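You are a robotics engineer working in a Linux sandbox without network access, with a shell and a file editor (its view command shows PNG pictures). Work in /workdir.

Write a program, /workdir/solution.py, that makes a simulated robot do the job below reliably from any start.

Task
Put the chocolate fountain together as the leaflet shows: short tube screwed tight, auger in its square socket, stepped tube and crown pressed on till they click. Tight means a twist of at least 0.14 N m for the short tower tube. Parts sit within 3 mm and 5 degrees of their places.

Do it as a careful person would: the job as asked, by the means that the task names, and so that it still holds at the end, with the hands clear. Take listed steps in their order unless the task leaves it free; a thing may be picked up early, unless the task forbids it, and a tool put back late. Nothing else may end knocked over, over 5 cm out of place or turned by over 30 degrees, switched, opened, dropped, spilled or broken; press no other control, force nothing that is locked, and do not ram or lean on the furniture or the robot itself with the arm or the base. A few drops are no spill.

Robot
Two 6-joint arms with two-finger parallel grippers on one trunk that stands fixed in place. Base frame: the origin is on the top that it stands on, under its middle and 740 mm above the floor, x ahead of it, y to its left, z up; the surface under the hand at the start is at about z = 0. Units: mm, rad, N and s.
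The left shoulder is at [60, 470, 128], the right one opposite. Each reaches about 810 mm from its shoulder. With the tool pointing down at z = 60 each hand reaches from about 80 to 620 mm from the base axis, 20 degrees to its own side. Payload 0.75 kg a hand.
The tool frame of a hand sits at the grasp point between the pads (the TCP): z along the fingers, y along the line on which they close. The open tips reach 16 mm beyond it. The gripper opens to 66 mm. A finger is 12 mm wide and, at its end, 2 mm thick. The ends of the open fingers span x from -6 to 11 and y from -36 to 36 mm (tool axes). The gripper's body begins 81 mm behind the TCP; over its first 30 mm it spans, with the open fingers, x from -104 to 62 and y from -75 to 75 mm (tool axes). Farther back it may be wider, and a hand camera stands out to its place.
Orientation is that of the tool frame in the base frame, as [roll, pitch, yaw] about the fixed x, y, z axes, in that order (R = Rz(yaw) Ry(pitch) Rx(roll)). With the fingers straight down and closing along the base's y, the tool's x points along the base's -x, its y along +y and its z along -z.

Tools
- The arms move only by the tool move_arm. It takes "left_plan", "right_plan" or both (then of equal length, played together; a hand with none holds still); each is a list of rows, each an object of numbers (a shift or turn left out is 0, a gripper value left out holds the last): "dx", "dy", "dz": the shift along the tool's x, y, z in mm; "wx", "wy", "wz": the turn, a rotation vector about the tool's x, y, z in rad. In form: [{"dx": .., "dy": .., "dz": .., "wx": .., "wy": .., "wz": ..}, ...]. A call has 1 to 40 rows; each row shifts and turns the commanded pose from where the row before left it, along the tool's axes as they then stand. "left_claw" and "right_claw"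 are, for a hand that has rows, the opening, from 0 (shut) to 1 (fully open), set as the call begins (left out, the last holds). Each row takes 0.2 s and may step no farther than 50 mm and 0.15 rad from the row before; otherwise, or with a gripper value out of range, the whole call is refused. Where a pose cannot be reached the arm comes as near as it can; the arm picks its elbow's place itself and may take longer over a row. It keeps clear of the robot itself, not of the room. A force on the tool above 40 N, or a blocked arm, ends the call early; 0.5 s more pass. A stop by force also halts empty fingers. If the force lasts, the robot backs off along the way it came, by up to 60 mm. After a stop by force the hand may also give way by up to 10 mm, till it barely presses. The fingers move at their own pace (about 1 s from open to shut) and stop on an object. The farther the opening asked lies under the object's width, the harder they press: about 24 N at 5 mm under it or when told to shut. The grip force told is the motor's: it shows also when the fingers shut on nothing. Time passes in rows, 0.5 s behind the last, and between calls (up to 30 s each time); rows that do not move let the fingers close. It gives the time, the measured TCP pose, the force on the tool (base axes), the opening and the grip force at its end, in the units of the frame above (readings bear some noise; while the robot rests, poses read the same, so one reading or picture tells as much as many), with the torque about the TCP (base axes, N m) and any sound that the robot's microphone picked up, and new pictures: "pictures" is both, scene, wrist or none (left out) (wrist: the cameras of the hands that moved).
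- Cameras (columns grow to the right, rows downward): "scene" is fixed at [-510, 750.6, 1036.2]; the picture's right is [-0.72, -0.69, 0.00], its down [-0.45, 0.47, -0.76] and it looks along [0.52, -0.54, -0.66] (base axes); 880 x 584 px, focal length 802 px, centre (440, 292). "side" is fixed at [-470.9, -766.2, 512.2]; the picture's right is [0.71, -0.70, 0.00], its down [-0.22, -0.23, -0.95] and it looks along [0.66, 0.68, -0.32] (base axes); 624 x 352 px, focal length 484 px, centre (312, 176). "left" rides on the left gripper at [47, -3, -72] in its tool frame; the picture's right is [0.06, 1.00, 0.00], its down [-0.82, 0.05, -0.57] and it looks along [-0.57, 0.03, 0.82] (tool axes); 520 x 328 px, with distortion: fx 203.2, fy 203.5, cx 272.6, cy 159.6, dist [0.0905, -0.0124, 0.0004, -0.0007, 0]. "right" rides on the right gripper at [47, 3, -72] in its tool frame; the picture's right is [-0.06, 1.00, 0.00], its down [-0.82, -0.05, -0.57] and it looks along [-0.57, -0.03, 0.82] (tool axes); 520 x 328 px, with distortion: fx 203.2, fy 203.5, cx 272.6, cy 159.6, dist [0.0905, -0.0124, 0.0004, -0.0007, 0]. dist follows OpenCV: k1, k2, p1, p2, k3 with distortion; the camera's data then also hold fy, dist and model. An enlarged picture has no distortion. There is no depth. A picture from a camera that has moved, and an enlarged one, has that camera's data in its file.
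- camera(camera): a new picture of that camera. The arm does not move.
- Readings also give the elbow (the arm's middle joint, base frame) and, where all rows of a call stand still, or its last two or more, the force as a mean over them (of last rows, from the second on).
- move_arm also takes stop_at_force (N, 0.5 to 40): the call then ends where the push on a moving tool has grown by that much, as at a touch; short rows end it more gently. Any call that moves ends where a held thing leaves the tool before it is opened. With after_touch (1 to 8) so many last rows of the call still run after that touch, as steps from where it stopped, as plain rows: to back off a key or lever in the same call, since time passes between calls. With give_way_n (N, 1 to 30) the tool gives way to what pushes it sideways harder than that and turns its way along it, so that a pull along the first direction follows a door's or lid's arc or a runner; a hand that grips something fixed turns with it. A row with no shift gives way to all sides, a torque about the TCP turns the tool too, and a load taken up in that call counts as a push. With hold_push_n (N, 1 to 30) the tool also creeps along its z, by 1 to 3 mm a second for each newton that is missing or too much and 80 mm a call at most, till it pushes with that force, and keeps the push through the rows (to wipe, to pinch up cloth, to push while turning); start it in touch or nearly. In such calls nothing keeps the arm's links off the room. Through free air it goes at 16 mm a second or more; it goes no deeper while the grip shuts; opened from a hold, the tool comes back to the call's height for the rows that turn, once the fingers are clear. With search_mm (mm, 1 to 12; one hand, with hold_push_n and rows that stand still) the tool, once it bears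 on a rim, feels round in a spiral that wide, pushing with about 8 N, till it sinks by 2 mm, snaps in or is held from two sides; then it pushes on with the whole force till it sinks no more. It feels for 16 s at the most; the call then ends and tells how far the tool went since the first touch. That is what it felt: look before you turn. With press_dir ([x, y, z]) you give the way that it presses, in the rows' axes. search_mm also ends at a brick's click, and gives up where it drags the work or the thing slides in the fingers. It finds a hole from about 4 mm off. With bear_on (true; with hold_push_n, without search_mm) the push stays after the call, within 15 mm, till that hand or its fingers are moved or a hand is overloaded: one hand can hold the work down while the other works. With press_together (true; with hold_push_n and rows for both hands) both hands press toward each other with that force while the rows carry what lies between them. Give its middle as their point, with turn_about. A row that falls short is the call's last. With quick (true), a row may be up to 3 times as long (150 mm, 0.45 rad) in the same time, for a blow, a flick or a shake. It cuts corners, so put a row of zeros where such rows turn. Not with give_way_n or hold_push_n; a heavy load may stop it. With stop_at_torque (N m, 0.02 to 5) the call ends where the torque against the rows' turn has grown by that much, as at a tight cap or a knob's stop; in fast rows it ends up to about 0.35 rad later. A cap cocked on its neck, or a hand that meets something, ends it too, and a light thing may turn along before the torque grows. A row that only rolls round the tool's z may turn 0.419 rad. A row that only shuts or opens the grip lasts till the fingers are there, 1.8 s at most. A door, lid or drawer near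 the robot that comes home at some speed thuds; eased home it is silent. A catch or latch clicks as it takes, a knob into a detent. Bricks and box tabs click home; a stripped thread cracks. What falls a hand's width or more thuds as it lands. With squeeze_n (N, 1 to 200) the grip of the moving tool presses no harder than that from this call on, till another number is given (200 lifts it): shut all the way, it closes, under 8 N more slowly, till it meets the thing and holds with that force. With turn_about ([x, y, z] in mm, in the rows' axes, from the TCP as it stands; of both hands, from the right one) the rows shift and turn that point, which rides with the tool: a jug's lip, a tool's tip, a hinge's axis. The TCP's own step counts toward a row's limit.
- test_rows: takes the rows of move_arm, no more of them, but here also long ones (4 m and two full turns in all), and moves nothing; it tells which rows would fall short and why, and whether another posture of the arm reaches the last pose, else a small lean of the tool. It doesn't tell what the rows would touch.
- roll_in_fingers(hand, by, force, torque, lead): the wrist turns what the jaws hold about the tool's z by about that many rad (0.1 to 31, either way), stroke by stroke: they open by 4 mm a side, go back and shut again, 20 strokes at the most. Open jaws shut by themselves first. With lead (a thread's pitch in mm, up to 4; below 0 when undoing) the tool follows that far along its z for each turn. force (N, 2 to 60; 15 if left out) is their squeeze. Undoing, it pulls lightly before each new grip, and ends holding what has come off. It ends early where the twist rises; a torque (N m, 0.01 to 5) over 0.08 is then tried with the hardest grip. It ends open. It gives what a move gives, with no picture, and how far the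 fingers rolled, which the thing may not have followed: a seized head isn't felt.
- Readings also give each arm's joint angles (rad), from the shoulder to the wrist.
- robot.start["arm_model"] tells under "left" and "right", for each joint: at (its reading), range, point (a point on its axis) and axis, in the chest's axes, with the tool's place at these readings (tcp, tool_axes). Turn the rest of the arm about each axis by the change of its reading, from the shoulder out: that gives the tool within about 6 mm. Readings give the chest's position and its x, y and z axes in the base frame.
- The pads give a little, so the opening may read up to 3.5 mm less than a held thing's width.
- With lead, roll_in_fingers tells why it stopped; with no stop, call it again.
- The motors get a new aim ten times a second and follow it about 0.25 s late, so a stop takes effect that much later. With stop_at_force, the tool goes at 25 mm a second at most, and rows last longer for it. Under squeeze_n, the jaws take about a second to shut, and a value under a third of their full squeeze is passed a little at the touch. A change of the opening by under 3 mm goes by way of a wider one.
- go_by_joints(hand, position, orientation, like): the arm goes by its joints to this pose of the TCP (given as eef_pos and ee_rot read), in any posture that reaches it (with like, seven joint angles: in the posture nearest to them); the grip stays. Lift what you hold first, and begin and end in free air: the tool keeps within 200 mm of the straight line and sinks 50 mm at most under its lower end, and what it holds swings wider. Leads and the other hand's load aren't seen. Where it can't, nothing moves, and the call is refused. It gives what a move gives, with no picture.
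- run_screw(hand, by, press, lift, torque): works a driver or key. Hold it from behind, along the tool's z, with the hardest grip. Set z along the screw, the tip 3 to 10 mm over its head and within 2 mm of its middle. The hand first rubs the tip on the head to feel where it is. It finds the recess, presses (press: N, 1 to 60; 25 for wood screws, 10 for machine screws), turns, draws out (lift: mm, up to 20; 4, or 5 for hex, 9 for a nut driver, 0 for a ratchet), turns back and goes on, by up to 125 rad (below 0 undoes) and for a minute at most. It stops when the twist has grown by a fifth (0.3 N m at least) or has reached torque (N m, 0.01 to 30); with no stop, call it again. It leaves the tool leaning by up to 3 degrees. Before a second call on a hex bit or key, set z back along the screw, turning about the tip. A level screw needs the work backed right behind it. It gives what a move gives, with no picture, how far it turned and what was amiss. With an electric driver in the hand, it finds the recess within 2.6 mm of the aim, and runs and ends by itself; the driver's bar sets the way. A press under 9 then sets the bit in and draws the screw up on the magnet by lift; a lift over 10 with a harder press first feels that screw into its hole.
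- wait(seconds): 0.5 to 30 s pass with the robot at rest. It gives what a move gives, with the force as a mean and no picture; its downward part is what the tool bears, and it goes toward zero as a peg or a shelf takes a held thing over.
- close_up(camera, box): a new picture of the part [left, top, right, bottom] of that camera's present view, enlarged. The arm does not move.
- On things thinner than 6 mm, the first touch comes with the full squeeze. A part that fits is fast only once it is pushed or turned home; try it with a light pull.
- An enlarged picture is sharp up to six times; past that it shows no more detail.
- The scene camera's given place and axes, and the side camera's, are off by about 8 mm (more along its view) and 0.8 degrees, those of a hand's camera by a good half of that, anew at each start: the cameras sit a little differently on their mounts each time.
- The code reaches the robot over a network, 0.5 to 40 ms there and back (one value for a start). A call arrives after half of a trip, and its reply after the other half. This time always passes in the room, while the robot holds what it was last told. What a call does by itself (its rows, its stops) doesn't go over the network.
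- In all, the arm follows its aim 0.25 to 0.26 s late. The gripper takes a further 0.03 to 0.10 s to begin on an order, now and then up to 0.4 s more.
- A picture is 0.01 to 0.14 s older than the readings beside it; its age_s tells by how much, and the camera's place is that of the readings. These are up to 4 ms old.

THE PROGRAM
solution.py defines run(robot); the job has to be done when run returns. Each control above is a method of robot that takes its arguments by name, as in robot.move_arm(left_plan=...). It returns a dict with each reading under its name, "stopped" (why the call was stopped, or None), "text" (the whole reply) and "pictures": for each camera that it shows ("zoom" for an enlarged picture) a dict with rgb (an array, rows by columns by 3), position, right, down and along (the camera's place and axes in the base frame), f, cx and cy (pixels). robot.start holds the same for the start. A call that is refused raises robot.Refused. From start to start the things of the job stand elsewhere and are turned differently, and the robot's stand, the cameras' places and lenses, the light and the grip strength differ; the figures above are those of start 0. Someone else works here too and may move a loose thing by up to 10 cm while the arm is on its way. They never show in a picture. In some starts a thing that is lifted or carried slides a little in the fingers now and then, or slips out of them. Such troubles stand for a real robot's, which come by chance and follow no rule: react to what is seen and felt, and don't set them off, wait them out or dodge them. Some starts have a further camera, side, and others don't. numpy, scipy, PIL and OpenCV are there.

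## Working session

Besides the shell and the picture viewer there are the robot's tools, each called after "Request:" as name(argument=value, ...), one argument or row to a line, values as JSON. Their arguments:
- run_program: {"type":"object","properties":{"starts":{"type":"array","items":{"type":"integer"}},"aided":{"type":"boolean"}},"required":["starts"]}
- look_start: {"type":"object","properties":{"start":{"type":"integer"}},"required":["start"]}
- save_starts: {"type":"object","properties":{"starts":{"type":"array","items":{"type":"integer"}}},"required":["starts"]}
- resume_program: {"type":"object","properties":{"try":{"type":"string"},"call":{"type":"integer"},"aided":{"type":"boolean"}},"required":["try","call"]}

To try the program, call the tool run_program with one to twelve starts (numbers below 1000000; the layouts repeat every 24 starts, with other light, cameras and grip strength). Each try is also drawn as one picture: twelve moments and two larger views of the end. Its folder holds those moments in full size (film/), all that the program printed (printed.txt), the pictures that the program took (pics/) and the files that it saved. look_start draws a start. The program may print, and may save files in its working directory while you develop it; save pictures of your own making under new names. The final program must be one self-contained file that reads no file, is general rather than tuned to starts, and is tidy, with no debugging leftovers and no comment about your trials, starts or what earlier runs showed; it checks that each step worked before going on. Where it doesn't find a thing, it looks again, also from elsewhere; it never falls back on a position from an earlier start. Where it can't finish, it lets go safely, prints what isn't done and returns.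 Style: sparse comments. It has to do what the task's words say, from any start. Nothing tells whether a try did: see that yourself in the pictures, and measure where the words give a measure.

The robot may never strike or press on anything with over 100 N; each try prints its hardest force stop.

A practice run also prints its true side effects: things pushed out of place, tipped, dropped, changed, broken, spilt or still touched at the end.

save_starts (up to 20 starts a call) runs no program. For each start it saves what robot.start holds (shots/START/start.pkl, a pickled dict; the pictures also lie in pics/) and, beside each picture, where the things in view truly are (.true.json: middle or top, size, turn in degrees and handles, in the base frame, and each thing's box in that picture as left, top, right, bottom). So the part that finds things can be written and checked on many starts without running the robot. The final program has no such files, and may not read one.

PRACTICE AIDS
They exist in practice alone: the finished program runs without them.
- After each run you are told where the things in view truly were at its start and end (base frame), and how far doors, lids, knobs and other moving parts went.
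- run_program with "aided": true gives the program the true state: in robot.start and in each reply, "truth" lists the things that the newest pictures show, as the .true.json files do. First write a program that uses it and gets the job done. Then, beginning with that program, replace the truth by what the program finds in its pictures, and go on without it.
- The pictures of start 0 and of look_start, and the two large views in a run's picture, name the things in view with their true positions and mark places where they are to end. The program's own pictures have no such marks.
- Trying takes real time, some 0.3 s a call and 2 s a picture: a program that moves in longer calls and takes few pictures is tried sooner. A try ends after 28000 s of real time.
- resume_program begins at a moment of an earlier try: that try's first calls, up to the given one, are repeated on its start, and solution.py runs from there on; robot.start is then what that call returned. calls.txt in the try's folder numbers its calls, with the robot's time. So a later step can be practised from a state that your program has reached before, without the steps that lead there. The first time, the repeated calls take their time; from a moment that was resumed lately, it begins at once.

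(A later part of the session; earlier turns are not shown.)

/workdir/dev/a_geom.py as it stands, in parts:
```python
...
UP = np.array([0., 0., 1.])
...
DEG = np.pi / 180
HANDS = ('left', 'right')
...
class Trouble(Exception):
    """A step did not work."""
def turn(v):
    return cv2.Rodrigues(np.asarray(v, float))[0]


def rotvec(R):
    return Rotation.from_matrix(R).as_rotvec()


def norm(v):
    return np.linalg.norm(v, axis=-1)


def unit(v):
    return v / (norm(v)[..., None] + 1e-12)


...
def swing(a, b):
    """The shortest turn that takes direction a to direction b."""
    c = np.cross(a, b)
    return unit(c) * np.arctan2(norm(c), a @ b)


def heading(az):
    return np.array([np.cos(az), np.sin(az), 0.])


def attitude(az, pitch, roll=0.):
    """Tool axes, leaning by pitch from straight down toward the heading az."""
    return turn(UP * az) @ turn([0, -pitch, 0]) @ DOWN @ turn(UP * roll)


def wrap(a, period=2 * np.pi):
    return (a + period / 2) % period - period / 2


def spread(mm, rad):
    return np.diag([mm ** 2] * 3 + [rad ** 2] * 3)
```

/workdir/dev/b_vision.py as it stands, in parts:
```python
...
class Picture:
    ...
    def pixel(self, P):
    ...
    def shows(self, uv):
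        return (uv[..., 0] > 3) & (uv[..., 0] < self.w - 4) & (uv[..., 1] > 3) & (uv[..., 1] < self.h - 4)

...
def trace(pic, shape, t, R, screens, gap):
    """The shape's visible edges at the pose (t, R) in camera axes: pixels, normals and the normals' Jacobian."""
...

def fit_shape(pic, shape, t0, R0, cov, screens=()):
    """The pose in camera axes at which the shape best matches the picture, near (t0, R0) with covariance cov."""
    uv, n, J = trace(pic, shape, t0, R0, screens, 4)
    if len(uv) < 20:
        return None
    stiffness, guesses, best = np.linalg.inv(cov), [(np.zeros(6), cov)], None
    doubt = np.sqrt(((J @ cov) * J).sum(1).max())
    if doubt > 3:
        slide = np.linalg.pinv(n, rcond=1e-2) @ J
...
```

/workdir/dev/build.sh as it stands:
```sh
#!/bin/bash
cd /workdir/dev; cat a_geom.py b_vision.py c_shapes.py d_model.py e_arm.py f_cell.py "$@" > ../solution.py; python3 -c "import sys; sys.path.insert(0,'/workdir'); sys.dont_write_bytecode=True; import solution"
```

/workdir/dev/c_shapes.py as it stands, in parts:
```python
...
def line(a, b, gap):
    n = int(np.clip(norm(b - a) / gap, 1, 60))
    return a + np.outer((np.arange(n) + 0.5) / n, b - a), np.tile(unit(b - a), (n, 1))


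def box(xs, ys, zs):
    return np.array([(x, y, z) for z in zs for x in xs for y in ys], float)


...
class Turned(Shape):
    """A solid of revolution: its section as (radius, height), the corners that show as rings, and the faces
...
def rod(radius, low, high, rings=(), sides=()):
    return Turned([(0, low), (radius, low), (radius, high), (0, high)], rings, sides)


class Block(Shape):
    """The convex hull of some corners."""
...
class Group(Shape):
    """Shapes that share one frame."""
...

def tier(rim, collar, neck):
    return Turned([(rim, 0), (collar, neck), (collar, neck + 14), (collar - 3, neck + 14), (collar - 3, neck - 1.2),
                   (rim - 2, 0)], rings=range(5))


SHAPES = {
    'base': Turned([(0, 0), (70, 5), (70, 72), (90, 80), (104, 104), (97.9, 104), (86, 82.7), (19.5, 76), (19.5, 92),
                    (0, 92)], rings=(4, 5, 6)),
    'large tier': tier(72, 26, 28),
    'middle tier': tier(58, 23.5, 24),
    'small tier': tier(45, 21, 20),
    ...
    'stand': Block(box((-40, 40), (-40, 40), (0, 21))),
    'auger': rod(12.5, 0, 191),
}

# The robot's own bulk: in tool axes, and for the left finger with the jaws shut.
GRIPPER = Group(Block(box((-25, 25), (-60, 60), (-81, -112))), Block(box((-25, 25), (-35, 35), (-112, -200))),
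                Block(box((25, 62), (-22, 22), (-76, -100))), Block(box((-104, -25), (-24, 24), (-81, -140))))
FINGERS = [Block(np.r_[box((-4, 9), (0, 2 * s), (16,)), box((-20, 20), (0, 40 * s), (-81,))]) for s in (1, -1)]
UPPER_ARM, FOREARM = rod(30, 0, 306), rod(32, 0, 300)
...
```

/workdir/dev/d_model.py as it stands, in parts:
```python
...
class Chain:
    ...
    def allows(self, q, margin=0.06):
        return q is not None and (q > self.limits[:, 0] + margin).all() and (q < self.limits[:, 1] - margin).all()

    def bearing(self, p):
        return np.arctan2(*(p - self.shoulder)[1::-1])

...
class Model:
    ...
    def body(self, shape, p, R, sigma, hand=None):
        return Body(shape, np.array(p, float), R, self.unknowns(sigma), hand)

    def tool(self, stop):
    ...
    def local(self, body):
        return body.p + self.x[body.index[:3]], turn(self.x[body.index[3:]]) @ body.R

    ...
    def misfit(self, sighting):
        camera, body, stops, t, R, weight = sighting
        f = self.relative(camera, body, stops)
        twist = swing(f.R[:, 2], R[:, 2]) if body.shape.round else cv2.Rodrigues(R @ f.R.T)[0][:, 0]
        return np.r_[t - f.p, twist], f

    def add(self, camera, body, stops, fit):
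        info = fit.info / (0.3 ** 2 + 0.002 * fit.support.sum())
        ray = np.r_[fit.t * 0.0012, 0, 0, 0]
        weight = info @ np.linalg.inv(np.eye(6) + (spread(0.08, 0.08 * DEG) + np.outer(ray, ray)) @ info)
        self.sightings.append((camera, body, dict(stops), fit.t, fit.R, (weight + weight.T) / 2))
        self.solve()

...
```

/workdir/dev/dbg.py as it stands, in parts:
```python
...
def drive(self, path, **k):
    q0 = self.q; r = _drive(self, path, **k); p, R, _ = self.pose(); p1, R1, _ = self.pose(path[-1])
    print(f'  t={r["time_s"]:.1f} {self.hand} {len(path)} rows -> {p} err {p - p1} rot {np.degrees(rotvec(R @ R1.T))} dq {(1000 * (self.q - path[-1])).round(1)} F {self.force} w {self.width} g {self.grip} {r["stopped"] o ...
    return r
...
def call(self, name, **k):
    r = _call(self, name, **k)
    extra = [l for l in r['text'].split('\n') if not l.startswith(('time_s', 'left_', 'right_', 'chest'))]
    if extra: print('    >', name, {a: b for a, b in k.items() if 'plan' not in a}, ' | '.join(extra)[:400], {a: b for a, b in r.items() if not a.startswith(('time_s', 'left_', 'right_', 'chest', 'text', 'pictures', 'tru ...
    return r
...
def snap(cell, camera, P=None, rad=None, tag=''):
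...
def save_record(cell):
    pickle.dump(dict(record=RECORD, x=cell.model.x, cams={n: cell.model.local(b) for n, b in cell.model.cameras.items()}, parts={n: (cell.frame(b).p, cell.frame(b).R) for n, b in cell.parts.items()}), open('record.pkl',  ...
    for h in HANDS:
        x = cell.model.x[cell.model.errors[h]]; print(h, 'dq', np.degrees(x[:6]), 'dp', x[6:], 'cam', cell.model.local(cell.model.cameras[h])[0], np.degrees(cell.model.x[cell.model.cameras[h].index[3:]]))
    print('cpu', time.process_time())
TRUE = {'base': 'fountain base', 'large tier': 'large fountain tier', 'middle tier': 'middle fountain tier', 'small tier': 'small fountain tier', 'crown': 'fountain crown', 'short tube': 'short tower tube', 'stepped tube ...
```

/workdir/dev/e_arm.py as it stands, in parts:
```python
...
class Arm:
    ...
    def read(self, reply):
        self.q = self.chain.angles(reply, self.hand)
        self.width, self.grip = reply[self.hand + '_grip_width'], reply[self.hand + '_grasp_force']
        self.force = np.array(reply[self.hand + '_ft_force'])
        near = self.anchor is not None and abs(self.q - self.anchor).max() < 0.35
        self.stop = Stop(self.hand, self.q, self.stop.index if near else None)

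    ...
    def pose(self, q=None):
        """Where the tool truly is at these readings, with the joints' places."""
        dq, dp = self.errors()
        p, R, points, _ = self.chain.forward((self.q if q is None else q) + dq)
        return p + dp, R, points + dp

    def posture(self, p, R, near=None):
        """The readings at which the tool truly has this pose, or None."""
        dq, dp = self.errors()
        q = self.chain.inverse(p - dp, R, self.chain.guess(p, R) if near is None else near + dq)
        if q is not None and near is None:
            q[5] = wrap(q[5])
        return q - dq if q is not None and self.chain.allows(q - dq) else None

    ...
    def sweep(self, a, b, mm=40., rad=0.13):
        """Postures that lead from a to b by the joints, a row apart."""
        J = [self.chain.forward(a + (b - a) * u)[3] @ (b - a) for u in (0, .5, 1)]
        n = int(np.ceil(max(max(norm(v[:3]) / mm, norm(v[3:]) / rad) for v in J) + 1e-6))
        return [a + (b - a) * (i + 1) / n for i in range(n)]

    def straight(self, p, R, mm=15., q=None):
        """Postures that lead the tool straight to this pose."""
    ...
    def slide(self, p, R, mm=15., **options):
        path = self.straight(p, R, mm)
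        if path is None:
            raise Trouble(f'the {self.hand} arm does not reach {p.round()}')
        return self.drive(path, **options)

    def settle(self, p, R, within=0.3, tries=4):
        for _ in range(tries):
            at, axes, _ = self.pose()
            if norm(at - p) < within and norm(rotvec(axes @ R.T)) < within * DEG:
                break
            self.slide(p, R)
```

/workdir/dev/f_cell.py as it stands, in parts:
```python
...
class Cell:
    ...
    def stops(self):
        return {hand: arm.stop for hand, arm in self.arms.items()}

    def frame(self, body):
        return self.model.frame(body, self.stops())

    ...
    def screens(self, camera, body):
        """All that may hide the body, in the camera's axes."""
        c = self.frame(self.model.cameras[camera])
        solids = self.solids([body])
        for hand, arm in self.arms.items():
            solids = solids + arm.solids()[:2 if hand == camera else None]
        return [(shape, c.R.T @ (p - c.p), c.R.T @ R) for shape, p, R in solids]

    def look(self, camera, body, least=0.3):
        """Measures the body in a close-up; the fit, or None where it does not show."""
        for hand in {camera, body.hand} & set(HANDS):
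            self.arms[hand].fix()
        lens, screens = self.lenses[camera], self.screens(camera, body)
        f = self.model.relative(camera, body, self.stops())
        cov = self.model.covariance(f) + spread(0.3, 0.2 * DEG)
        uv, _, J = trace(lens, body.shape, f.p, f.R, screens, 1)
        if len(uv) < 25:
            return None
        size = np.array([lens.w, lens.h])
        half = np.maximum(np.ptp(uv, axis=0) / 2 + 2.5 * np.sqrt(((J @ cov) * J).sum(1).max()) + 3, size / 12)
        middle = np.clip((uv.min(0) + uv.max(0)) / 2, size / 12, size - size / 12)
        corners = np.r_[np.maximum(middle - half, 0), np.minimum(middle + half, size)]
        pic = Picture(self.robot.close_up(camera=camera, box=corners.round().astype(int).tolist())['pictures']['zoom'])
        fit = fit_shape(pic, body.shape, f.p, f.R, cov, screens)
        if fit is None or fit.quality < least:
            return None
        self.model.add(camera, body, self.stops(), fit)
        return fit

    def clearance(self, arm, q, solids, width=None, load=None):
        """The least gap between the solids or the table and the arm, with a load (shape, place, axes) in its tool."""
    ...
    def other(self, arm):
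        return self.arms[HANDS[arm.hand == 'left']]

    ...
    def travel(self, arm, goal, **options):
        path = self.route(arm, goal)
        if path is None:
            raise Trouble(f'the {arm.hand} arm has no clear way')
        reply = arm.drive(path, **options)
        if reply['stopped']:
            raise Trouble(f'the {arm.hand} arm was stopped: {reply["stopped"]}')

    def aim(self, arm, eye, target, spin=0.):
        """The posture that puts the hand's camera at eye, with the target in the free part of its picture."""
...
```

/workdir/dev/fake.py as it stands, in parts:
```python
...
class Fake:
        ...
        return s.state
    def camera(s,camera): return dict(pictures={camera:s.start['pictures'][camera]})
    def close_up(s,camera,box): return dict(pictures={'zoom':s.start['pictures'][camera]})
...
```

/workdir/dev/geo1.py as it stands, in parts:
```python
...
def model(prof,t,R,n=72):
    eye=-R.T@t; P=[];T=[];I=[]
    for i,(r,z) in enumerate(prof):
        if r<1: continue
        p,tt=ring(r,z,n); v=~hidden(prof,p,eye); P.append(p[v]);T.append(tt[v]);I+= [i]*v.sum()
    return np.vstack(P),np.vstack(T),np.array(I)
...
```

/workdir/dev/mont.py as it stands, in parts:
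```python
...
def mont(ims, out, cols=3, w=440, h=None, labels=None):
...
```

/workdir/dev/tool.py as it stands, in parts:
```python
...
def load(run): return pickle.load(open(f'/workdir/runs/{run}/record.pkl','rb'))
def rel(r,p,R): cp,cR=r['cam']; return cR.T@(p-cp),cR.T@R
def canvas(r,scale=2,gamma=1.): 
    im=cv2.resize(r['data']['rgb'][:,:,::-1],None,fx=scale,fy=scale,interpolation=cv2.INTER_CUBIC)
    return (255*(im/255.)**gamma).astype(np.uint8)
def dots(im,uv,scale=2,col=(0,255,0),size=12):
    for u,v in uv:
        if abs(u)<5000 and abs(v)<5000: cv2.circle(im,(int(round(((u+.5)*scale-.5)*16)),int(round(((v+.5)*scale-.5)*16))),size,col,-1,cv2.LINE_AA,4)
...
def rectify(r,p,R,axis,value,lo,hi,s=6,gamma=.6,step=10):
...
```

View /tmp/m.png

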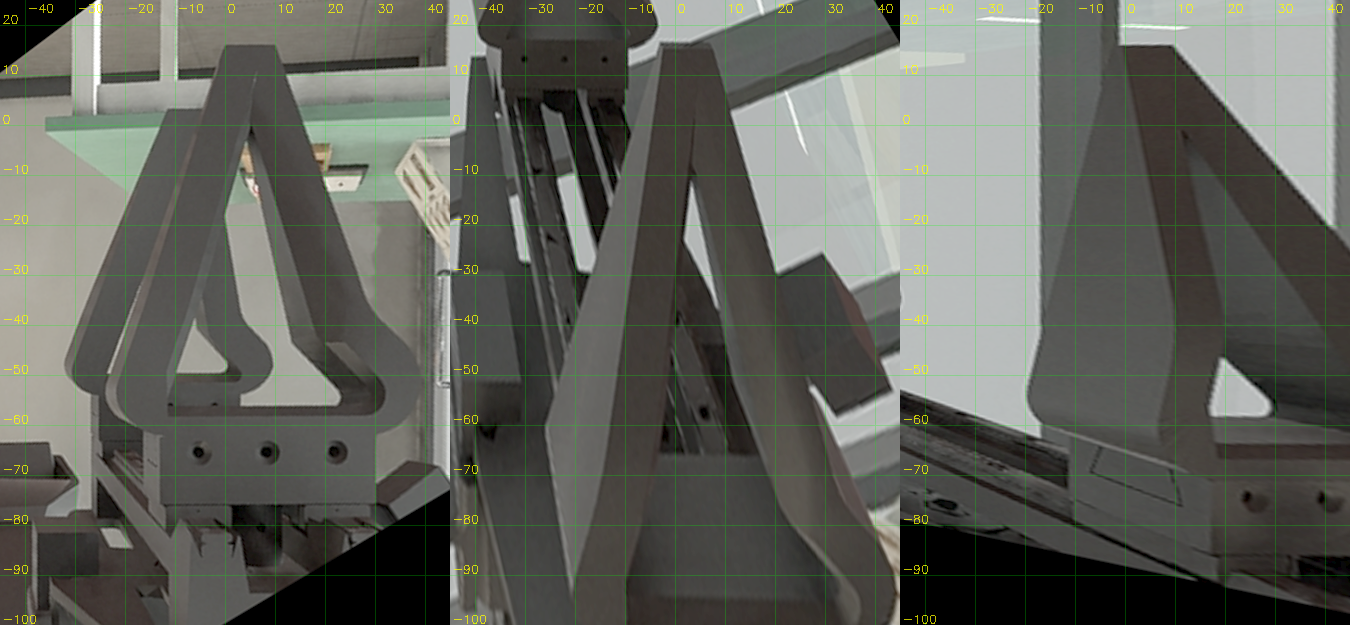

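```bash
cd /workdir/dev; cat >> tool.py <<'E'
def grads(r,blur=.8):
    im=cv2.GaussianBlur(np.sqrt(r['data']['rgb'].astype(np.float32))*16,(0,0),blur); return cv2.Sobel(im,-1,1,0)/8,cv2.Sobel(im,-1,0,1)/8
def response(r,p,R,P,T):
    if 'pic' not in r: r['pic']=Picture(r['data']); r['g']=grads(r)
    pic=r['pic']; t,Q=rel(r,p,R); uv=pic.pixel(P@Q.T+t); d=unit(pic.pixel((P+.01*T)@Q.T+t)-uv); sh=uv.shape[:-1]
    u=uv.reshape(-1,uv.shape[-2],2).astype(np.float32)
    gx,gy=(cv2.remap(g,u[...,0],u[...,1],cv2.INTER_CUBIC).reshape(*sh,3) for g in r['g'])
    m=norm(gx*d[...,1:]-gy*d[...,:1]); return m/(m+6)*pic.shows(uv)
def heat(views,rs,zs,n=72):
    a=np.arange(n)*2*np.pi/n; Z,Rr,A=np.meshgrid(zs,rs,a,indexing='ij'); P=np.stack([Rr*np.cos(A),Rr*np.sin(A),Z],-1); T=np.stack([-np.sin(A),np.cos(A),0*A],-1)
    H=0
    for r,p,R in views: H=H+np.array([response(r,p,R,P[i],T[i]).mean(-1) for i in range(len(zs))])/len(views)
    return H
def peaks(H,rs,zs,n=10):
    i,j=np.nonzero(H==maximum_filter(H,7)); k=np.argsort(-H[i,j])[:n]; return [(round(rs[j[a]],2),round(zs[i[a]],2),round(float(H[i[a],j[a]]),2)) for a in k]
E
cat > /tmp/t.py <<'E'
exec(open('/workdir/dev/tool.py').read())
from scipy.optimize import minimize
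D=load('005_start0'); Rr=D['record']; p,R=D['parts']['base']; print(p)
V=[(Rr[i],)+Rr[i+1]['body'] for i in (45,47,49,51,53)]
for i in (45,47,49,51,53): Rr[i]['cam']=Rr[i+1]['cam']
rs=np.arange(15,22,.1); zs=np.arange(74,96,.1); H=heat(V,rs,zs); print([tuple(map(float,a)) for a in peaks(H,rs,zs)])
def sq(x):
    h,z,yaw,dx,dy=x; c=box((-h,h),(-h,h),(z,))[[0,1,3,2]]@turn(UP*yaw*DEG).T+[dx,dy,0]
    P,T=(np.vstack(a) for a in zip(*[line(c[i],c[(i+1)%4],.5) for i in range(4)]))
    return -np.mean([response(r,p,R,P,T).mean() for r,p,R in V])
best=min((minimize(sq,[h,z,0,0,0],method='Nelder-Mead',options=dict(initial_simplex=np.array([h,z,0,0,0])+np.r_[np.zeros((1,5)),np.eye(5)*.3])) for h in (5,5.5,6) for z in (91,92,93,94)),key=lambda o:o.fun); print(best.x,best.fun)
ims=[rectify(V[0][0],*V[0][1:],2,best.x[1],(-25,-25),(25,25),12,step=5)]
r=Rr[53]; t,Q=rel(r,*V[4][1:]); e=-Q.T@t; az=np.arctan2(e[1],e[0]); ims.append(rectify(r,V[4][1],V[4][2]@turn(UP*az),0,0,(-25,65),(25,115),12,step=5))
cv2.imwrite('/tmp/m.png',np.hstack(ims))
ims=[]
pa,Ra=D['parts']['stand']; print(pa,np.degrees(rotvec(Ra)))
for i,lo,hi in ((55,0,200),(59,0,200),(61,110,200),(60,5,95),(57,110,200)):
    r=Rr[i]; t,Q=rel(r,pa,Ra); e=-Q.T@t; az=np.arctan2(e[1],e[0]); print(i,e,np.degrees(az)); ims.append(rectify(r,pa,Ra@turn(UP*az),0,0,(-18,lo),(18,hi),900/(hi-lo),1,step=10 if hi-lo>100 else 5)[:900])
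cv2.imwrite('/tmp/m2.png',np.hstack(ims))
E
python3 /tmp/t.py
```

```text
[300.05   0.31   0.1 ]
[(17.9, 94.1, 0.63), (19.5, 91.7, 0.52), (19.6, 90.7, 0.43), (19.5, 79.4, 0.41), (19.9, 88.9, 0.4), (19.3, 78.4, 0.39), (19.7, 85.5, 0.38), (19.5, 82.6, 0.37), (19.7, 87.7, 0.35), (19.6, 81.6, 0.35)]
[ 5.42 94.16  0.08  0.07 -0.08] -0.8113539764884493
[ 130.99 -267.61   -0.11] [  -0.03    0.03 -108.49]
55 [ -5.19 207.95 198.31] 91.42919220008046
59 [ 70.04 203.8  131.58] 71.03494412143112
61 [ 70.04 203.8  131.58] 71.03494412143112
60 [ 70.04 203.8  131.58] 71.03494412143112
57 [ -5.19 207.95 198.31] 91.42919220008046
```

View /tmp/m.png

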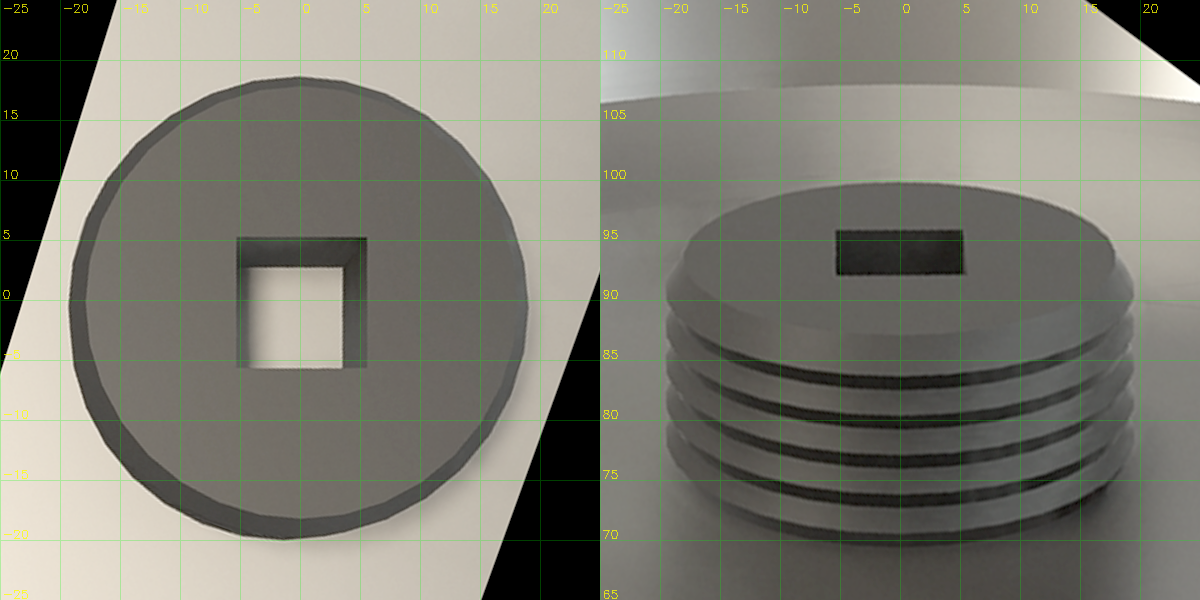

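View /tmp/m2.png

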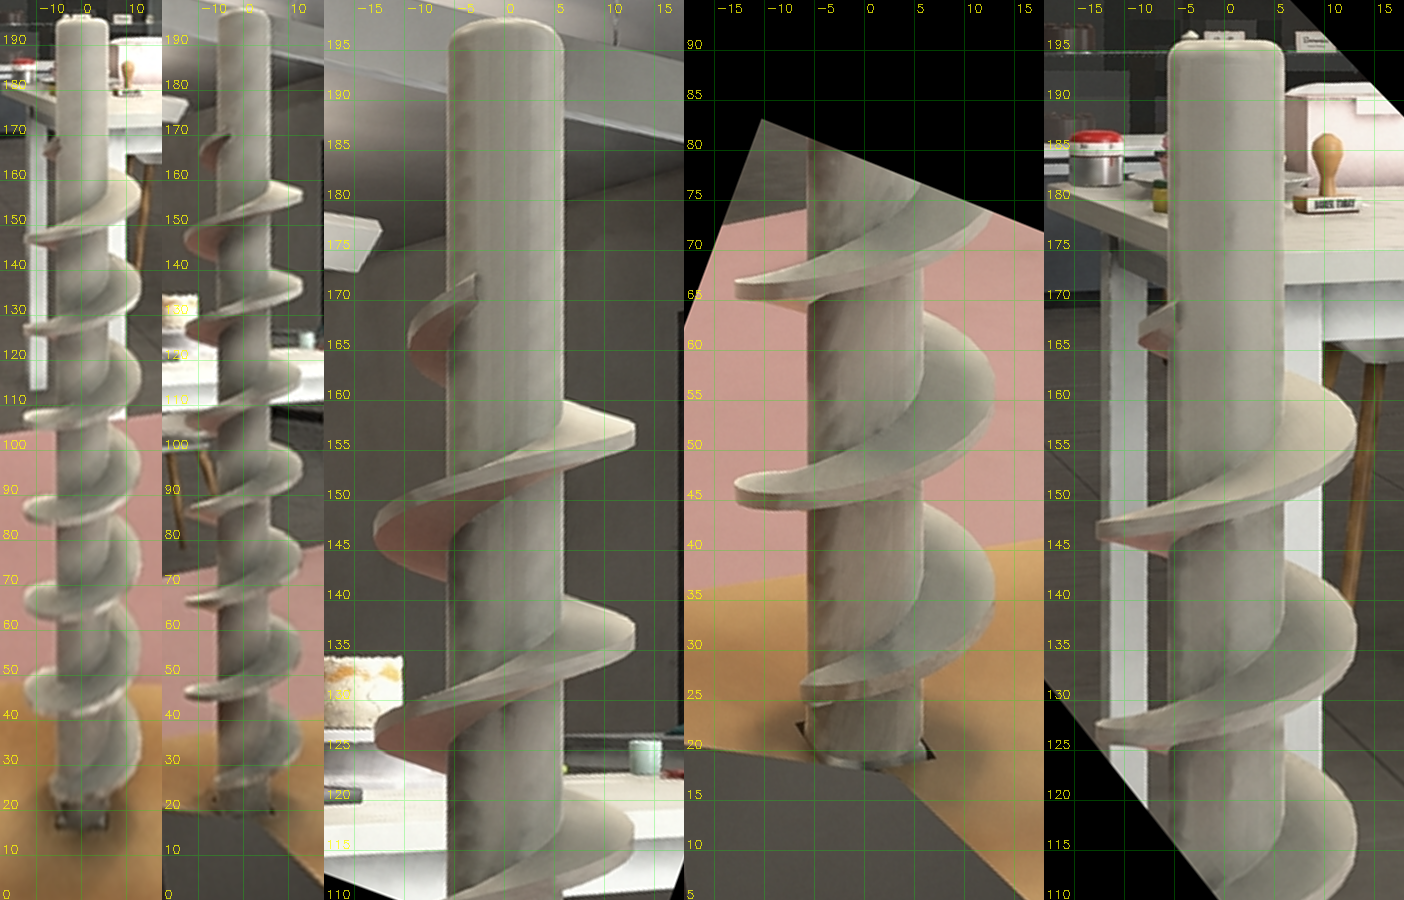

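```bash
cd /workdir/dev; python3 - <<'E'
s=open('c_shapes.py').read()
i=s.index('def tier(')
s=s[:i]+'''class Flights(Turned):
    """The auger's screw: seven turns, of which the ends run out into the shaft."""
    round = False

    def __init__(self):
        super().__init__([(0, 22), (13, 22), (13, 163), (0, 163)])

    def curves(self, eye, gap):
        a = np.arange(2.5, 14 * np.pi - 2.5, gap / 13)
        for face in (-1, 1):
            yield (np.stack([13 * np.cos(a), 13 * np.sin(a), 22.5 + face + a * 10 / np.pi], 1),
                   unit(np.stack([-13 * np.sin(a), 13 * np.cos(a), 10 / np.pi + 0 * a], 1)))

    def hides(self, P, eye):
        D = unit(eye - P)
        A, B = (D[:, :2] ** 2).sum(1) + 1e-9, (P[:, :2] * D[:, :2]).sum(1)
        half = np.sqrt(np.maximum(B * B - A * ((P[:, :2] ** 2).sum(1) - 169), 0))
        near, far = np.maximum((-B - half) / A, 0), np.clip((-B + half) / A, 0, norm(eye - P))
        Q = P[:, None] + np.linspace(near, far, 7).T[..., None] * D[:, None]
        lap = np.floor((Q[..., 2] - 22.5) / 20 - np.unwrap(np.arctan2(Q[..., 1], Q[..., 0])) / 2 / np.pi)
        return ((lap[:, 1:] != lap[:, :-1]) & (Q[:, 1:, 2] > 24) & (Q[:, 1:, 2] < 161)).any(1) & (far > near)


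class Socket(Turned):
    """The boss of the base, with the square mouth in its top."""
    round = False

    def __init__(self):
        super().__init__([(0, 78), (19.5, 78), (19.5, 91.7), (17.9, 94), (0, 94)], rings=(3,))

    def curves(self, eye, gap):
        c = box((-5.4, 5.4), (-5.4, 5.4), (94,))[[0, 1, 3, 2, 0]]
        return [*super().curves(eye, 2 * gap), *(line(a, b, gap / 2) for a, b in zip(c, c[1:]))]


'''+s[i:]
s=s.replace("""(86, 82.7), (19.5, 76), (19.5, 92),
                    (0, 92)], rings=(4, 5, 6)),""","""(86, 82.7), (75, 78), (19.5, 78),
                    (19.5, 91.7), (17.9, 94), (0, 94)], rings=(4, 5, 6)),""")
s=s.replace("'auger': rod(12.5, 0, 191),","""'auger': Group(Turned([(0, 16), (5.75, 16), (5.75, 189.5), (4.6, 191), (0, 191)], rings=(3,), sides=(1,)),
                   Flights(), Block(box((-5, 5), (-5, 5), (0, 16)))),""")
s=s.replace("""FINGERS = [Block(np.r_[box((-4, 9), (0, 2 * s), (16,)), box((-20, 20), (0, 40 * s), (-81,))]) for s in (1, -1)]""",
"""FINGERS = [Block(np.r_[box((-2.5, 8), (0, 2.5 * s), (16.3,)), box((-25, 31), (0, 24 * s), (-52,)),
                       box((-18, 24), (0, 26 * s), (-81,))]) for s in (1, -1)]""")
s=s.replace("# The robot's own bulk: in tool axes, and for the left finger with the jaws shut.","SOCKET = Socket()\n\n# The robot's own bulk; the gripper and its shut fingers are in tool axes.")
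open('c_shapes.py','w').write(s)
s=open('d_model.py').read()
s=s.replace("camera, body, stops, t, R, weight = sighting","camera, body, stops, t, R, spins, weight = sighting").replace("if body.shape.round else","if spins else")
s=s.replace("def add(self, camera, body, stops, fit):","def add(self, camera, body, stops, fit, spins):").replace("fit.t, fit.R, (weight","fit.t, fit.R, spins, (weight")
open('d_model.py','w').write(s)
s=open('f_cell.py').read()
s=s.replace('def look(self, camera, body, least=0.3):','def look(self, camera, body, least=0.3, shape=None):')
s=s.replace("lens, screens = self.lenses[camera], self.screens(camera, body)","lens, screens, shape = self.lenses[camera], self.screens(camera, body), shape or body.shape")
s=s.replace("trace(lens, body.shape,","trace(lens, shape,").replace("fit_shape(pic, body.shape,","fit_shape(pic, shape,").replace("self.stops(), fit)","self.stops(), fit, shape.round)")
open('f_cell.py','w').write(s)
E
cat > /tmp/t.py <<'E'
exec(open('/workdir/dev/tool.py').read())
D=load('005_start0'); Rr=D['record']; pa,Ra=D['parts']['stand']; ims=[]
for i in (55,59,63,67,61,65):
    r=Rr[i]; pic=Picture(r['data']); t,Q=rel(r,pa+5*UP,Ra); p,R=r['arms']['right'][2]
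    sc=[(SHAPES['stand'],)+rel(r,pa,Ra)]+[(FINGERS[k],)+rel(r,p+R[:,1]*33*s,R) for k,s in((0,1),(1,-1))]
    f=fit_shape(pic,SHAPES['auger'],t,Q,spread(1,1.5*DEG),sc); cR=r['cam'][1]
    print(i,f.quality,cR@(f.t-t),np.degrees(rotvec(cR@f.R@Ra.T)))
    im=canvas(r); dots(im,f.uv[f.support>.2]); dots(im,f.uv[f.support<=.2],col=(255,0,255))
    for s,t2,R2 in sc[1:]: dots(im,trace(pic,s,t2,R2,[],8)[0],col=(0,255,255))
    ims.append(im)
mont(ims,'/tmp/m.png',2,720)
E
python3 /tmp/t.py
```

```text
55 0.5992171703502613 [ 0.29  0.22 -0.95] [-0.03 -0.37 -0.1 ]
59 0.5635766809717087 [ 0.81 -0.73  0.07] [-0.19 -0.16 -0.41]
63 0.5743036079287809 [ 0.9  -1.72  0.35] [-0.02  0.09  0.45]
67 0.516549360966122 [ 0.36 -0.43  0.3 ] [-0.04 -0.02  0.23]
61 0.4550278312034291 [-0.94  0.03  0.25] [-0.01  0.39  1.25]
65 0.5173137368611197 [ 0.66 -1.97 -0.15] [ 0.1  -0.02  0.58]
```

View /tmp/m.png

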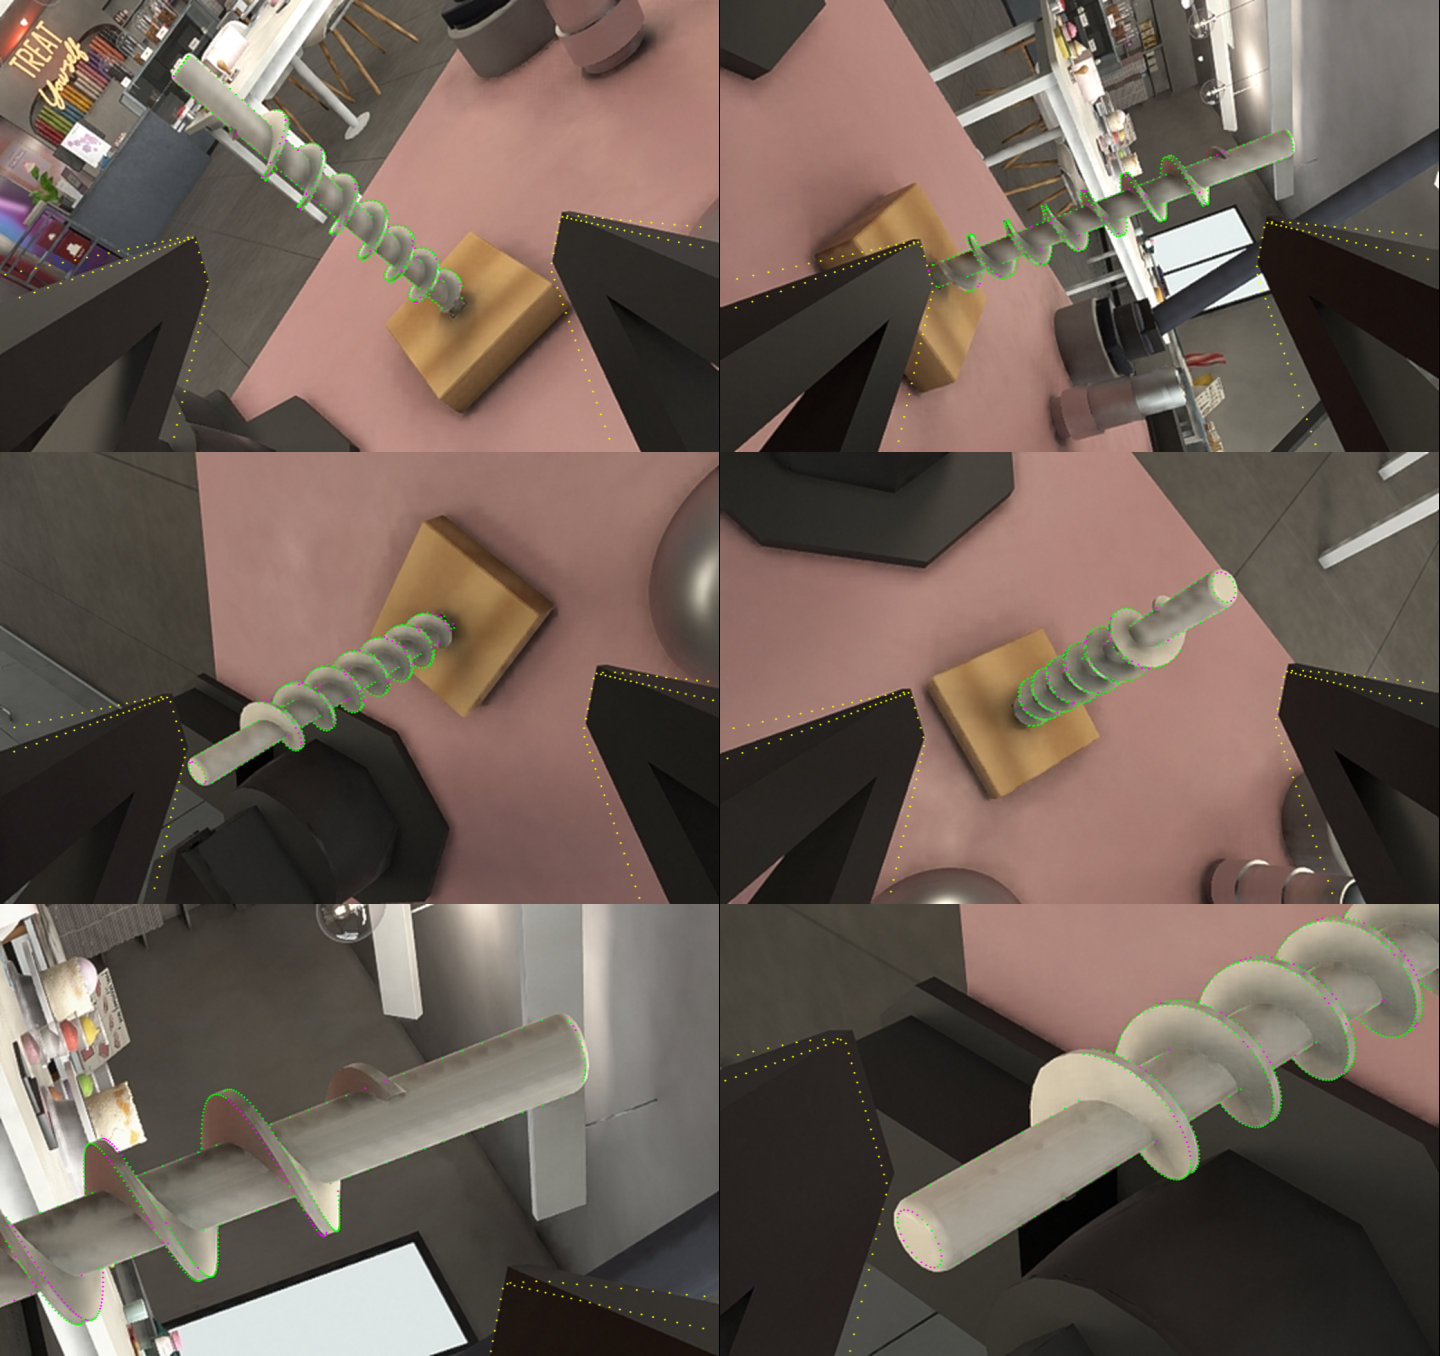

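```bash
cd /workdir/dev; sed -i 's|n = int(np.clip(norm(b - a) / gap, 1, 60))|n = int(np.clip(norm(b - a) / gap, 1, 150))|' c_shapes.py
cat > h_task.py <<'E'

# ---------------------------------------------------------------- the job

class Step:
    """How a part is held and where it goes. A gate is (part, height on it, height on the held part, play)."""

    def __init__(self, name, height, width, pitches, seat, *gates):
        self.name, self.height, self.width, self.seat, self.gates = name, height, width, seat, gates
        self.pitches = np.array(pitches) * DEG


STEPS = [
    Step('short tube', 43, 50, [0], 78, ('base', 94, 0, 0.4)),
    Step('auger', 180, 11.5, [25, 35, 45], 78, ('short tube', 75, 0, 5), ('base', 94, 0, 0.3)),
    Step('large tier', 36, 52, [58], 106.2, ('auger', 191, 26.8, 8), ('short tube', 75, 26.8, 0.4)),
    Step('stepped tube', 55, 40, [35, 45], 141, ('auger', 191, 0, 5), ('auger', 163, 0, 1), ('short tube', 75, 0, 0.4)),
    Step('middle tier', 32, 47, [40, 30, 50], 154.2, ('auger', 191, 22.8, 8), ('stepped tube', 112, 22.8, 1.5),
         ('stepped tube', 74, 22.8, 0.4)),
    Step('small tier', 28, 42, [25, 35, 45], 196.2, ('auger', 191, 18.8, 8), ('stepped tube', 112, 18.8, 0.4)),
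    Step('crown', 26, 54, [25, 35, 45], 239, ('auger', 191, 0, 5), ('stepped tube', 112, 0, 0.4)),
]
PAD = np.array([2.7, 0, 9])


class Job:
    def __init__(self, cell):
        self.cell, self.model, self.parts = cell, cell.model, cell.parts
        self.tower = ['base']

    def top(self):
        return max(self.cell.frame(self.parts[n]).p[2] + SHAPES[n].height for n in self.tower)

    def grip(self, step, foot, az, pitch):
        """The tool's pose that holds the part, upright with its foot at that place."""
        R = attitude(az, pitch)
        return foot + step.height * UP - R @ PAD, R

    def shaft(self, arm, step, foot, az, pitch, rise, solids):
        """The gap that the open hand keeps on its way up from that grip; below zero if out of reach."""
        p, R = self.grip(step, foot, az, pitch)
        q, gaps = None, []
        for z in np.linspace(rise, 0, 3):
            last, q = q, arm.posture(p + z * UP, R, q)
            if q is None or not arm.chain.allows(q, 0.12) or abs(q[4]) < 0.3 or last is not None and abs(q - last).max() > 1:
                return -1
            gaps.append(self.cell.clearance(arm, q, solids, 66))
        return min(gaps)

    def plan(self, step):
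        """The arm, the pitch and the headings for taking the part and setting it on the tower."""
        part, base = self.parts[step.name], self.cell.frame(self.parts['base'])
        at, seat = self.cell.frame(part), base.p + step.seat * UP
        solids = self.cell.solids([part] + [self.parts['stand']] * (step.name == 'auger'))
        rest = self.cell.solids([part] + [self.parts[n] for n in self.tower])
        options = []
        for arm in self.cell.arms.values():
            for k, pitch in enumerate(step.pitches):
                for swerve in np.arange(-3, 3.1, .25):
                    options.append((abs(swerve) + 0.3 * k + (norm(at.p - arm.chain.shoulder) + norm(seat - arm.chain.shoulder)) / 400, arm, pitch, swerve))
        for _, arm, pitch, swerve in sorted(options, key=lambda o: o[0]):
            az, to = arm.chain.bearing(at.p) + swerve, arm.chain.bearing(seat)
            if step.name == 'auger':
                off = wrap(az + rotvec(base.R @ at.R.T)[2] - to, np.pi / 2)
                if abs(off) > 0.15:
                    continue
                to += off
            if (self.shaft(arm, step, seat, to, pitch, self.top() + 15 - seat[2], rest) > 10 and
                    self.shaft(arm, step, at.p, az, pitch, self.rise(step), solids) > 10):
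                return arm, pitch, az, to

    def rise(self, step):
        return SHAPES[step.name].height - step.height + 35

    def renew(self, name, mm, rad):
        """Replaces a part's pose by a new unknown, which starts from the old one."""
        old = self.parts[name]
        self.parts[name] = self.model.body(old.shape, *self.model.local(old), np.r_[np.ones(3) * mm, np.ones(3) * rad], old.hand)
        if old.hand:
            self.cell.arms[old.hand].held = self.parts[name]
        return self.parts[name]

    def take(self, step, arm, pitch, az):
        cell, part = self.cell, self.parts[step.name]
        p, R = self.grip(step, cell.frame(part).p, az, pitch)
        cell.travel(arm, arm.posture(p + self.rise(step) * UP, R), claw=66)
        cell.look(arm.hand, part)
        foot = cell.frame(part)
        p, R = self.grip(step, foot.p + (foot.R[:, 2] - UP) * step.height, az, pitch)
        arm.settle(p + (self.rise(step) - 15) * UP, R, 1.5, 2)
        arm.slide(p + 5 * UP, R)
        arm.settle(p, R, 0.6, 2)
        cell.look(arm.hand, part)
        arm.call([{'dx': 0.}] * 5, claw=0)
        f, (p, R, _) = cell.frame(part), arm.pose()
        print('grip', arm.width, arm.grip, 'part in tool', R.T @ (f.p + step.height * f.R[:, 2] - p))
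        arm.held = self.parts[step.name] = self.model.body(part.shape, R.T @ (f.p - p), R.T @ f.R, [1.5, 1.5, 1.5, .02, .03, .02], arm.hand)
        arm.slide(p + self.rise(step) * UP, R)
        cell.look(arm.hand, arm.held)

    def post(self, arm, target):
        """Sends the free arm to watch the target."""
        az = arm.chain.bearing(target)
        for back, up, side in ((210, 90, 0), (250, 120, 0), (230, 100, .4), (230, 100, -.4), (300, 150, 0)):
            q = self.cell.aim(arm, target - back * heading(az + side) + up * UP, target)
            if q is not None and self.cell.clearance(arm, q, self.cell.solids() + self.cell.other(arm).solids()) > 25:
                return self.cell.travel(arm, q)
        raise Trouble('no place to watch from')

    def over(self, arm, gate, above, nominal):
        """The tool's pose that holds the part upright on the gate's axis, that far above the gate."""
        name, high, low, _ = gate
        target, (p, R) = self.cell.frame(self.parts[name]), self.model.local(arm.held)
        axes = turn(swing(nominal @ R[:, 2], UP)) @ nominal
        if not arm.held.shape.round:
            base = self.cell.frame(self.parts['base'])
            axes = turn(UP * wrap(rotvec(base.R @ (axes @ R).T)[2], np.pi / 2)) @ axes
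        return target.p + high * target.R[:, 2] + above * UP - axes @ (p + low * R[:, 2]), axes

    def insert(self, step, arm, pitch, az):
        cell, watcher = self.cell, self.cell.other(arm)
        base = cell.frame(self.parts['base'])
        self.post(watcher, base.p + UP * (self.top() + step.seat) / 2)
        for name in {'base'} | {g[0] for g in step.gates}:
            cell.look(watcher.hand, self.parts[name])
        nominal = attitude(az, pitch)
        first = step.gates[0]
        hover = self.top() + 15 - base.p[2] - cell.frame(self.parts[first[0]]).p[2] - first[1] + first[2]
        cell.travel(arm, arm.posture(*self.over(arm, first, hover, nominal)))
        for gate in step.gates:
            for above in (8, 2.5) if gate[3] < 2 else (8,):
                arm.slide(*self.over(arm, gate, above + 2, nominal))
                if above == 8:
                    for camera in HANDS:
                        cell.look(camera, arm.held)
                    cell.look(arm.hand, self.parts[gate[0]])
                    f = cell.frame(arm.held); snap(cell, watcher.hand, f.p, 50, 'foot'); snap(cell, arm.hand, tag='own')
                arm.settle(*self.over(arm, gate, above, nominal), gate[3])
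            p, R = self.over(arm, gate, -4, nominal)
            arm.slide(p, R, 2)
            print('gate', gate, 'short by', arm.pose()[0] - p)
        p, R = self.over(arm, gate, 0, nominal)
        p = p + UP * (base.p[2] + step.seat - cell.frame(self.parts[gate[0]]).p[2] - gate[1] + gate[2])
        if step.name == 'short tube':
            r = cell.call('roll_in_fingers', hand=arm.hand, by=30, force=20, torque=0.2, lead=3)
            print(r['text'], arm.pose()[0] - p)
        else:
            arm.slide(p - 2 * UP, R, 4)
            print('seat short by', arm.pose()[0] - p)
            if step.name in ('stepped tube', 'crown'):
                for k in range(5):
                    arm.drive(arm.straight(arm.pose()[0] - 3 * UP, R), ) if k == 0 else arm.call([dict(zip(('dx', 'dy', 'dz'), (R.T @ -UP * 2.5).tolist()))] + [{'dx': 0.}] * 2)
                    print('press', k, arm.pose()[0] - p, arm.force)
                    if arm.force[2] > 30: break
                arm.call([dict(zip(('dx', 'dy', 'dz'), (R.T @ UP * (2.5 * k + 3)).tolist()))] + [{'dx': 0.}] * 2)
        for camera in HANDS:
            cell.look(camera, self.renew(step.name, 2, .03) if camera == 'left' else arm.held)
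        f = cell.frame(arm.held)
        print('held at', f.p - base.p, np.degrees(swing(UP, f.R[:, 2])))
        arm.call([{'dx': 0.}] * 5, claw=66)
        arm.held = None
        self.parts[step.name] = self.model.body(SHAPES[step.name], f.p, f.R, [1, 1, 3, .02, .02, .05])
        self.tower.append(step.name)
        p, R, _ = arm.pose()
        arm.slide(p * [1, 1, 0] + UP * (self.top() + 30), R)
        for camera in HANDS:
            cell.look(camera, self.parts[step.name])
        f = cell.frame(self.parts[step.name])
        print('PLACED', step.name, f.p - base.p, np.degrees(swing(UP, f.R[:, 2])))

E
cat > x4.py <<'E'

def calibrate(cell, arm):
    base = cell.parts['base']
    target = cell.frame(base).p + 100 * UP
    az = arm.chain.bearing(target)
    for k, (back, side, z, spin) in enumerate([(230, 0, 420, 0), (60, 90, 380, -1.3), (220, 120, 400, -2.6), (300, -40, 330, -0.3), (90, -100, 400, 1.4), (200, -130, 390, 2.6), (130, 0, 330, 0)]):
        eye = target * [1, 1, 0] - back * heading(az) + side * heading(az + np.pi / 2) + z * UP
        q = cell.aim(arm, eye, target, spin)
        if q is None: print('no posture', k); continue
        cell.travel(arm, q)
        cell.look(arm.hand, base)
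def park(cell, arm):
    cell.travel(arm, arm.posture(arm.chain.shoulder + [230, 0, 230], attitude(0, 0.3)))
def run(robot):
    cell = Cell(robot); L, R = cell.arms['left'], cell.arms['right']
    try:
        T = {t['name']: t for t in robot.start['truth']}
        for n, tn in TRUE.items():
            t = T[tn]; cell.parts[n] = cell.model.body(SHAPES[n], [*t['centre'][:2], t['foot_top_z'][0]], turn(UP * t['yaw'] * DEG * (n in('stand', 'auger'))), [1, 1, .1, .001, .001, .02] if n != 'auger' else [1, 1, .2, .01, .01, .03])
        for a in (L, R):
            a.drive(a.sweep(a.q, a.q + [0, -.25, 0, 0, 0, 0])); park(cell, a)
        for a in (L, R):
            calibrate(cell, a); cell.look(a.hand, cell.parts['base'], shape=SOCKET); park(cell, a)
        job = Job(cell)
        for step in STEPS:
            t = time.process_time(); arm, pitch, az, to = job.plan(step)
            print('=====', step.name, arm.hand, np.degrees([pitch, az, to]), time.process_time() - t)
            job.take(step, arm, pitch, az)
            job.insert(step, arm, pitch, to)
            for a in (arm, cell.other(arm)): park(cell, a)
    finally: save_record(cell)
E
python3 - <<'E'
s=open('dbg.py').read()
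s=s.replace("if not l.startswith(('time_s', 'left_', 'right_', 'chest'))]","if not l.startswith(('time_s', 'left_', 'right_', 'chest')) and 'joints allow' not in l]")
s=s.replace("'truth', 'stopped'))}","'truth', 'stopped')) and 'joints allow' not in a}")
open('dbg.py','w').write(s)
s=open('fake.py').read()
s=s.replace("    def camera(s","    def roll_in_fingers(s,**k): return s.state\n    def camera(s")
open('fake.py','w').write(s)
E
./build.sh h_task.py dbg.py x4.py; cd /tmp/f; time python3 /workdir/dev/fake.py 2>&1 | cut -c1-150 | grep -v rows
```

```text
===== short tube right [ 0.   32.89 62.96] 0.04860547999999998
grip 66.0 0.1 part in tool [-1.89  5.9   5.17]
gate ('base', 94, 0, 0.4) short by [ 4.15 -2.45  7.87]
time_s: 0.0
left_eef_pos: [286.5, 27.1, 245.4]
left_ee_rot: [3.121, -0.011, 3.137]
left_ft_force: [1.3, 0.4, 1.6]
left_wrist_torque: [-0.02, 0.01, -0.02]
left_grip_width: 66.0
left_grasp_force: 0.2
left_joint angles: [1.098, 0.616, 0.0, 0.592, 0.0, 1.958, 1.091]
left_elbow: [160.9, 271.8, 338.1]
right_eef_pos: [304.7, -287.0, 345.4]
right_ee_rot: [-3.129, -0.012, -3.136]
right_ft_force: [-0.6, -0.3, 0.0]
right_wrist_torque: [0.02, -0.01, -0.03]
right_grip_width: 66.0
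right_grasp_force: 0.1
right_joint angles: [0.642, -0.094, 0.0, 1.279, -0.002, 1.974, 0.637]
right_elbow: [84.9, -451.1, 432.1]
chest position: [0.0, 0.1, 128.2]
chest axes: [[1.0, 0.0004, 0.0], [-0.0004, 1.0, 0.0], [0.0, 0.0, 1.0]] [ 4.15 -2.45 19.87]
held at [ 4.59 -1.73 97.9 ] [ 0.75 -0.42  0.  ]
PLACED short tube [ 4.59 -1.73 97.9 ] [ 0.75 -0.42  0.  ]
===== auger right [35.   41.77 59.77] 0.08290635999999996
grip 66.0 0.1 part in tool [ 0.66 -2.39  6.89]
gate ('short tube', 75, 0, 5) short by [ 4.48 -2.08 -4.69]
gate ('base', 94, 0, 0.3) short by [-3.8  -0.54  7.96]
seat short by [  3.54   0.16 -10.02]
held at [ 1.86 -2.25 67.95] [-0.74  0.52  0.  ]
PLACED auger [ 1.86 -2.25 67.95] [-0.74  0.52  0.  ]
left dq [0. 0. 0. 0. 0. 0.] dp [0. 0. 0.] cam [ 47.56  -2.36 -70.44] [0. 0. 0.]
right dq [0. 0. 0. 0. 0. 0.] dp [0. 0. 0.] cam [ 47.84   3.06 -71.68] [0. 0. 0.]
cpu 9.235211598
Traceback (most recent call last):
  File "/workdir/dev/fake.py", line 23, in <module>
    S.run(Fake(0))
    ~~~~~^^^^^^^^^
  File "/workdir/solution.py", line 1077, in run
    t = time.process_time(); arm, pitch, az, to = job.plan(step)
                             ^^^^^^^^^^^^^^^^^^
TypeError: cannot unpack non-iterable NoneType object
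real	0m9.285s
user	0m7.979s
sys	0m1.495s
```

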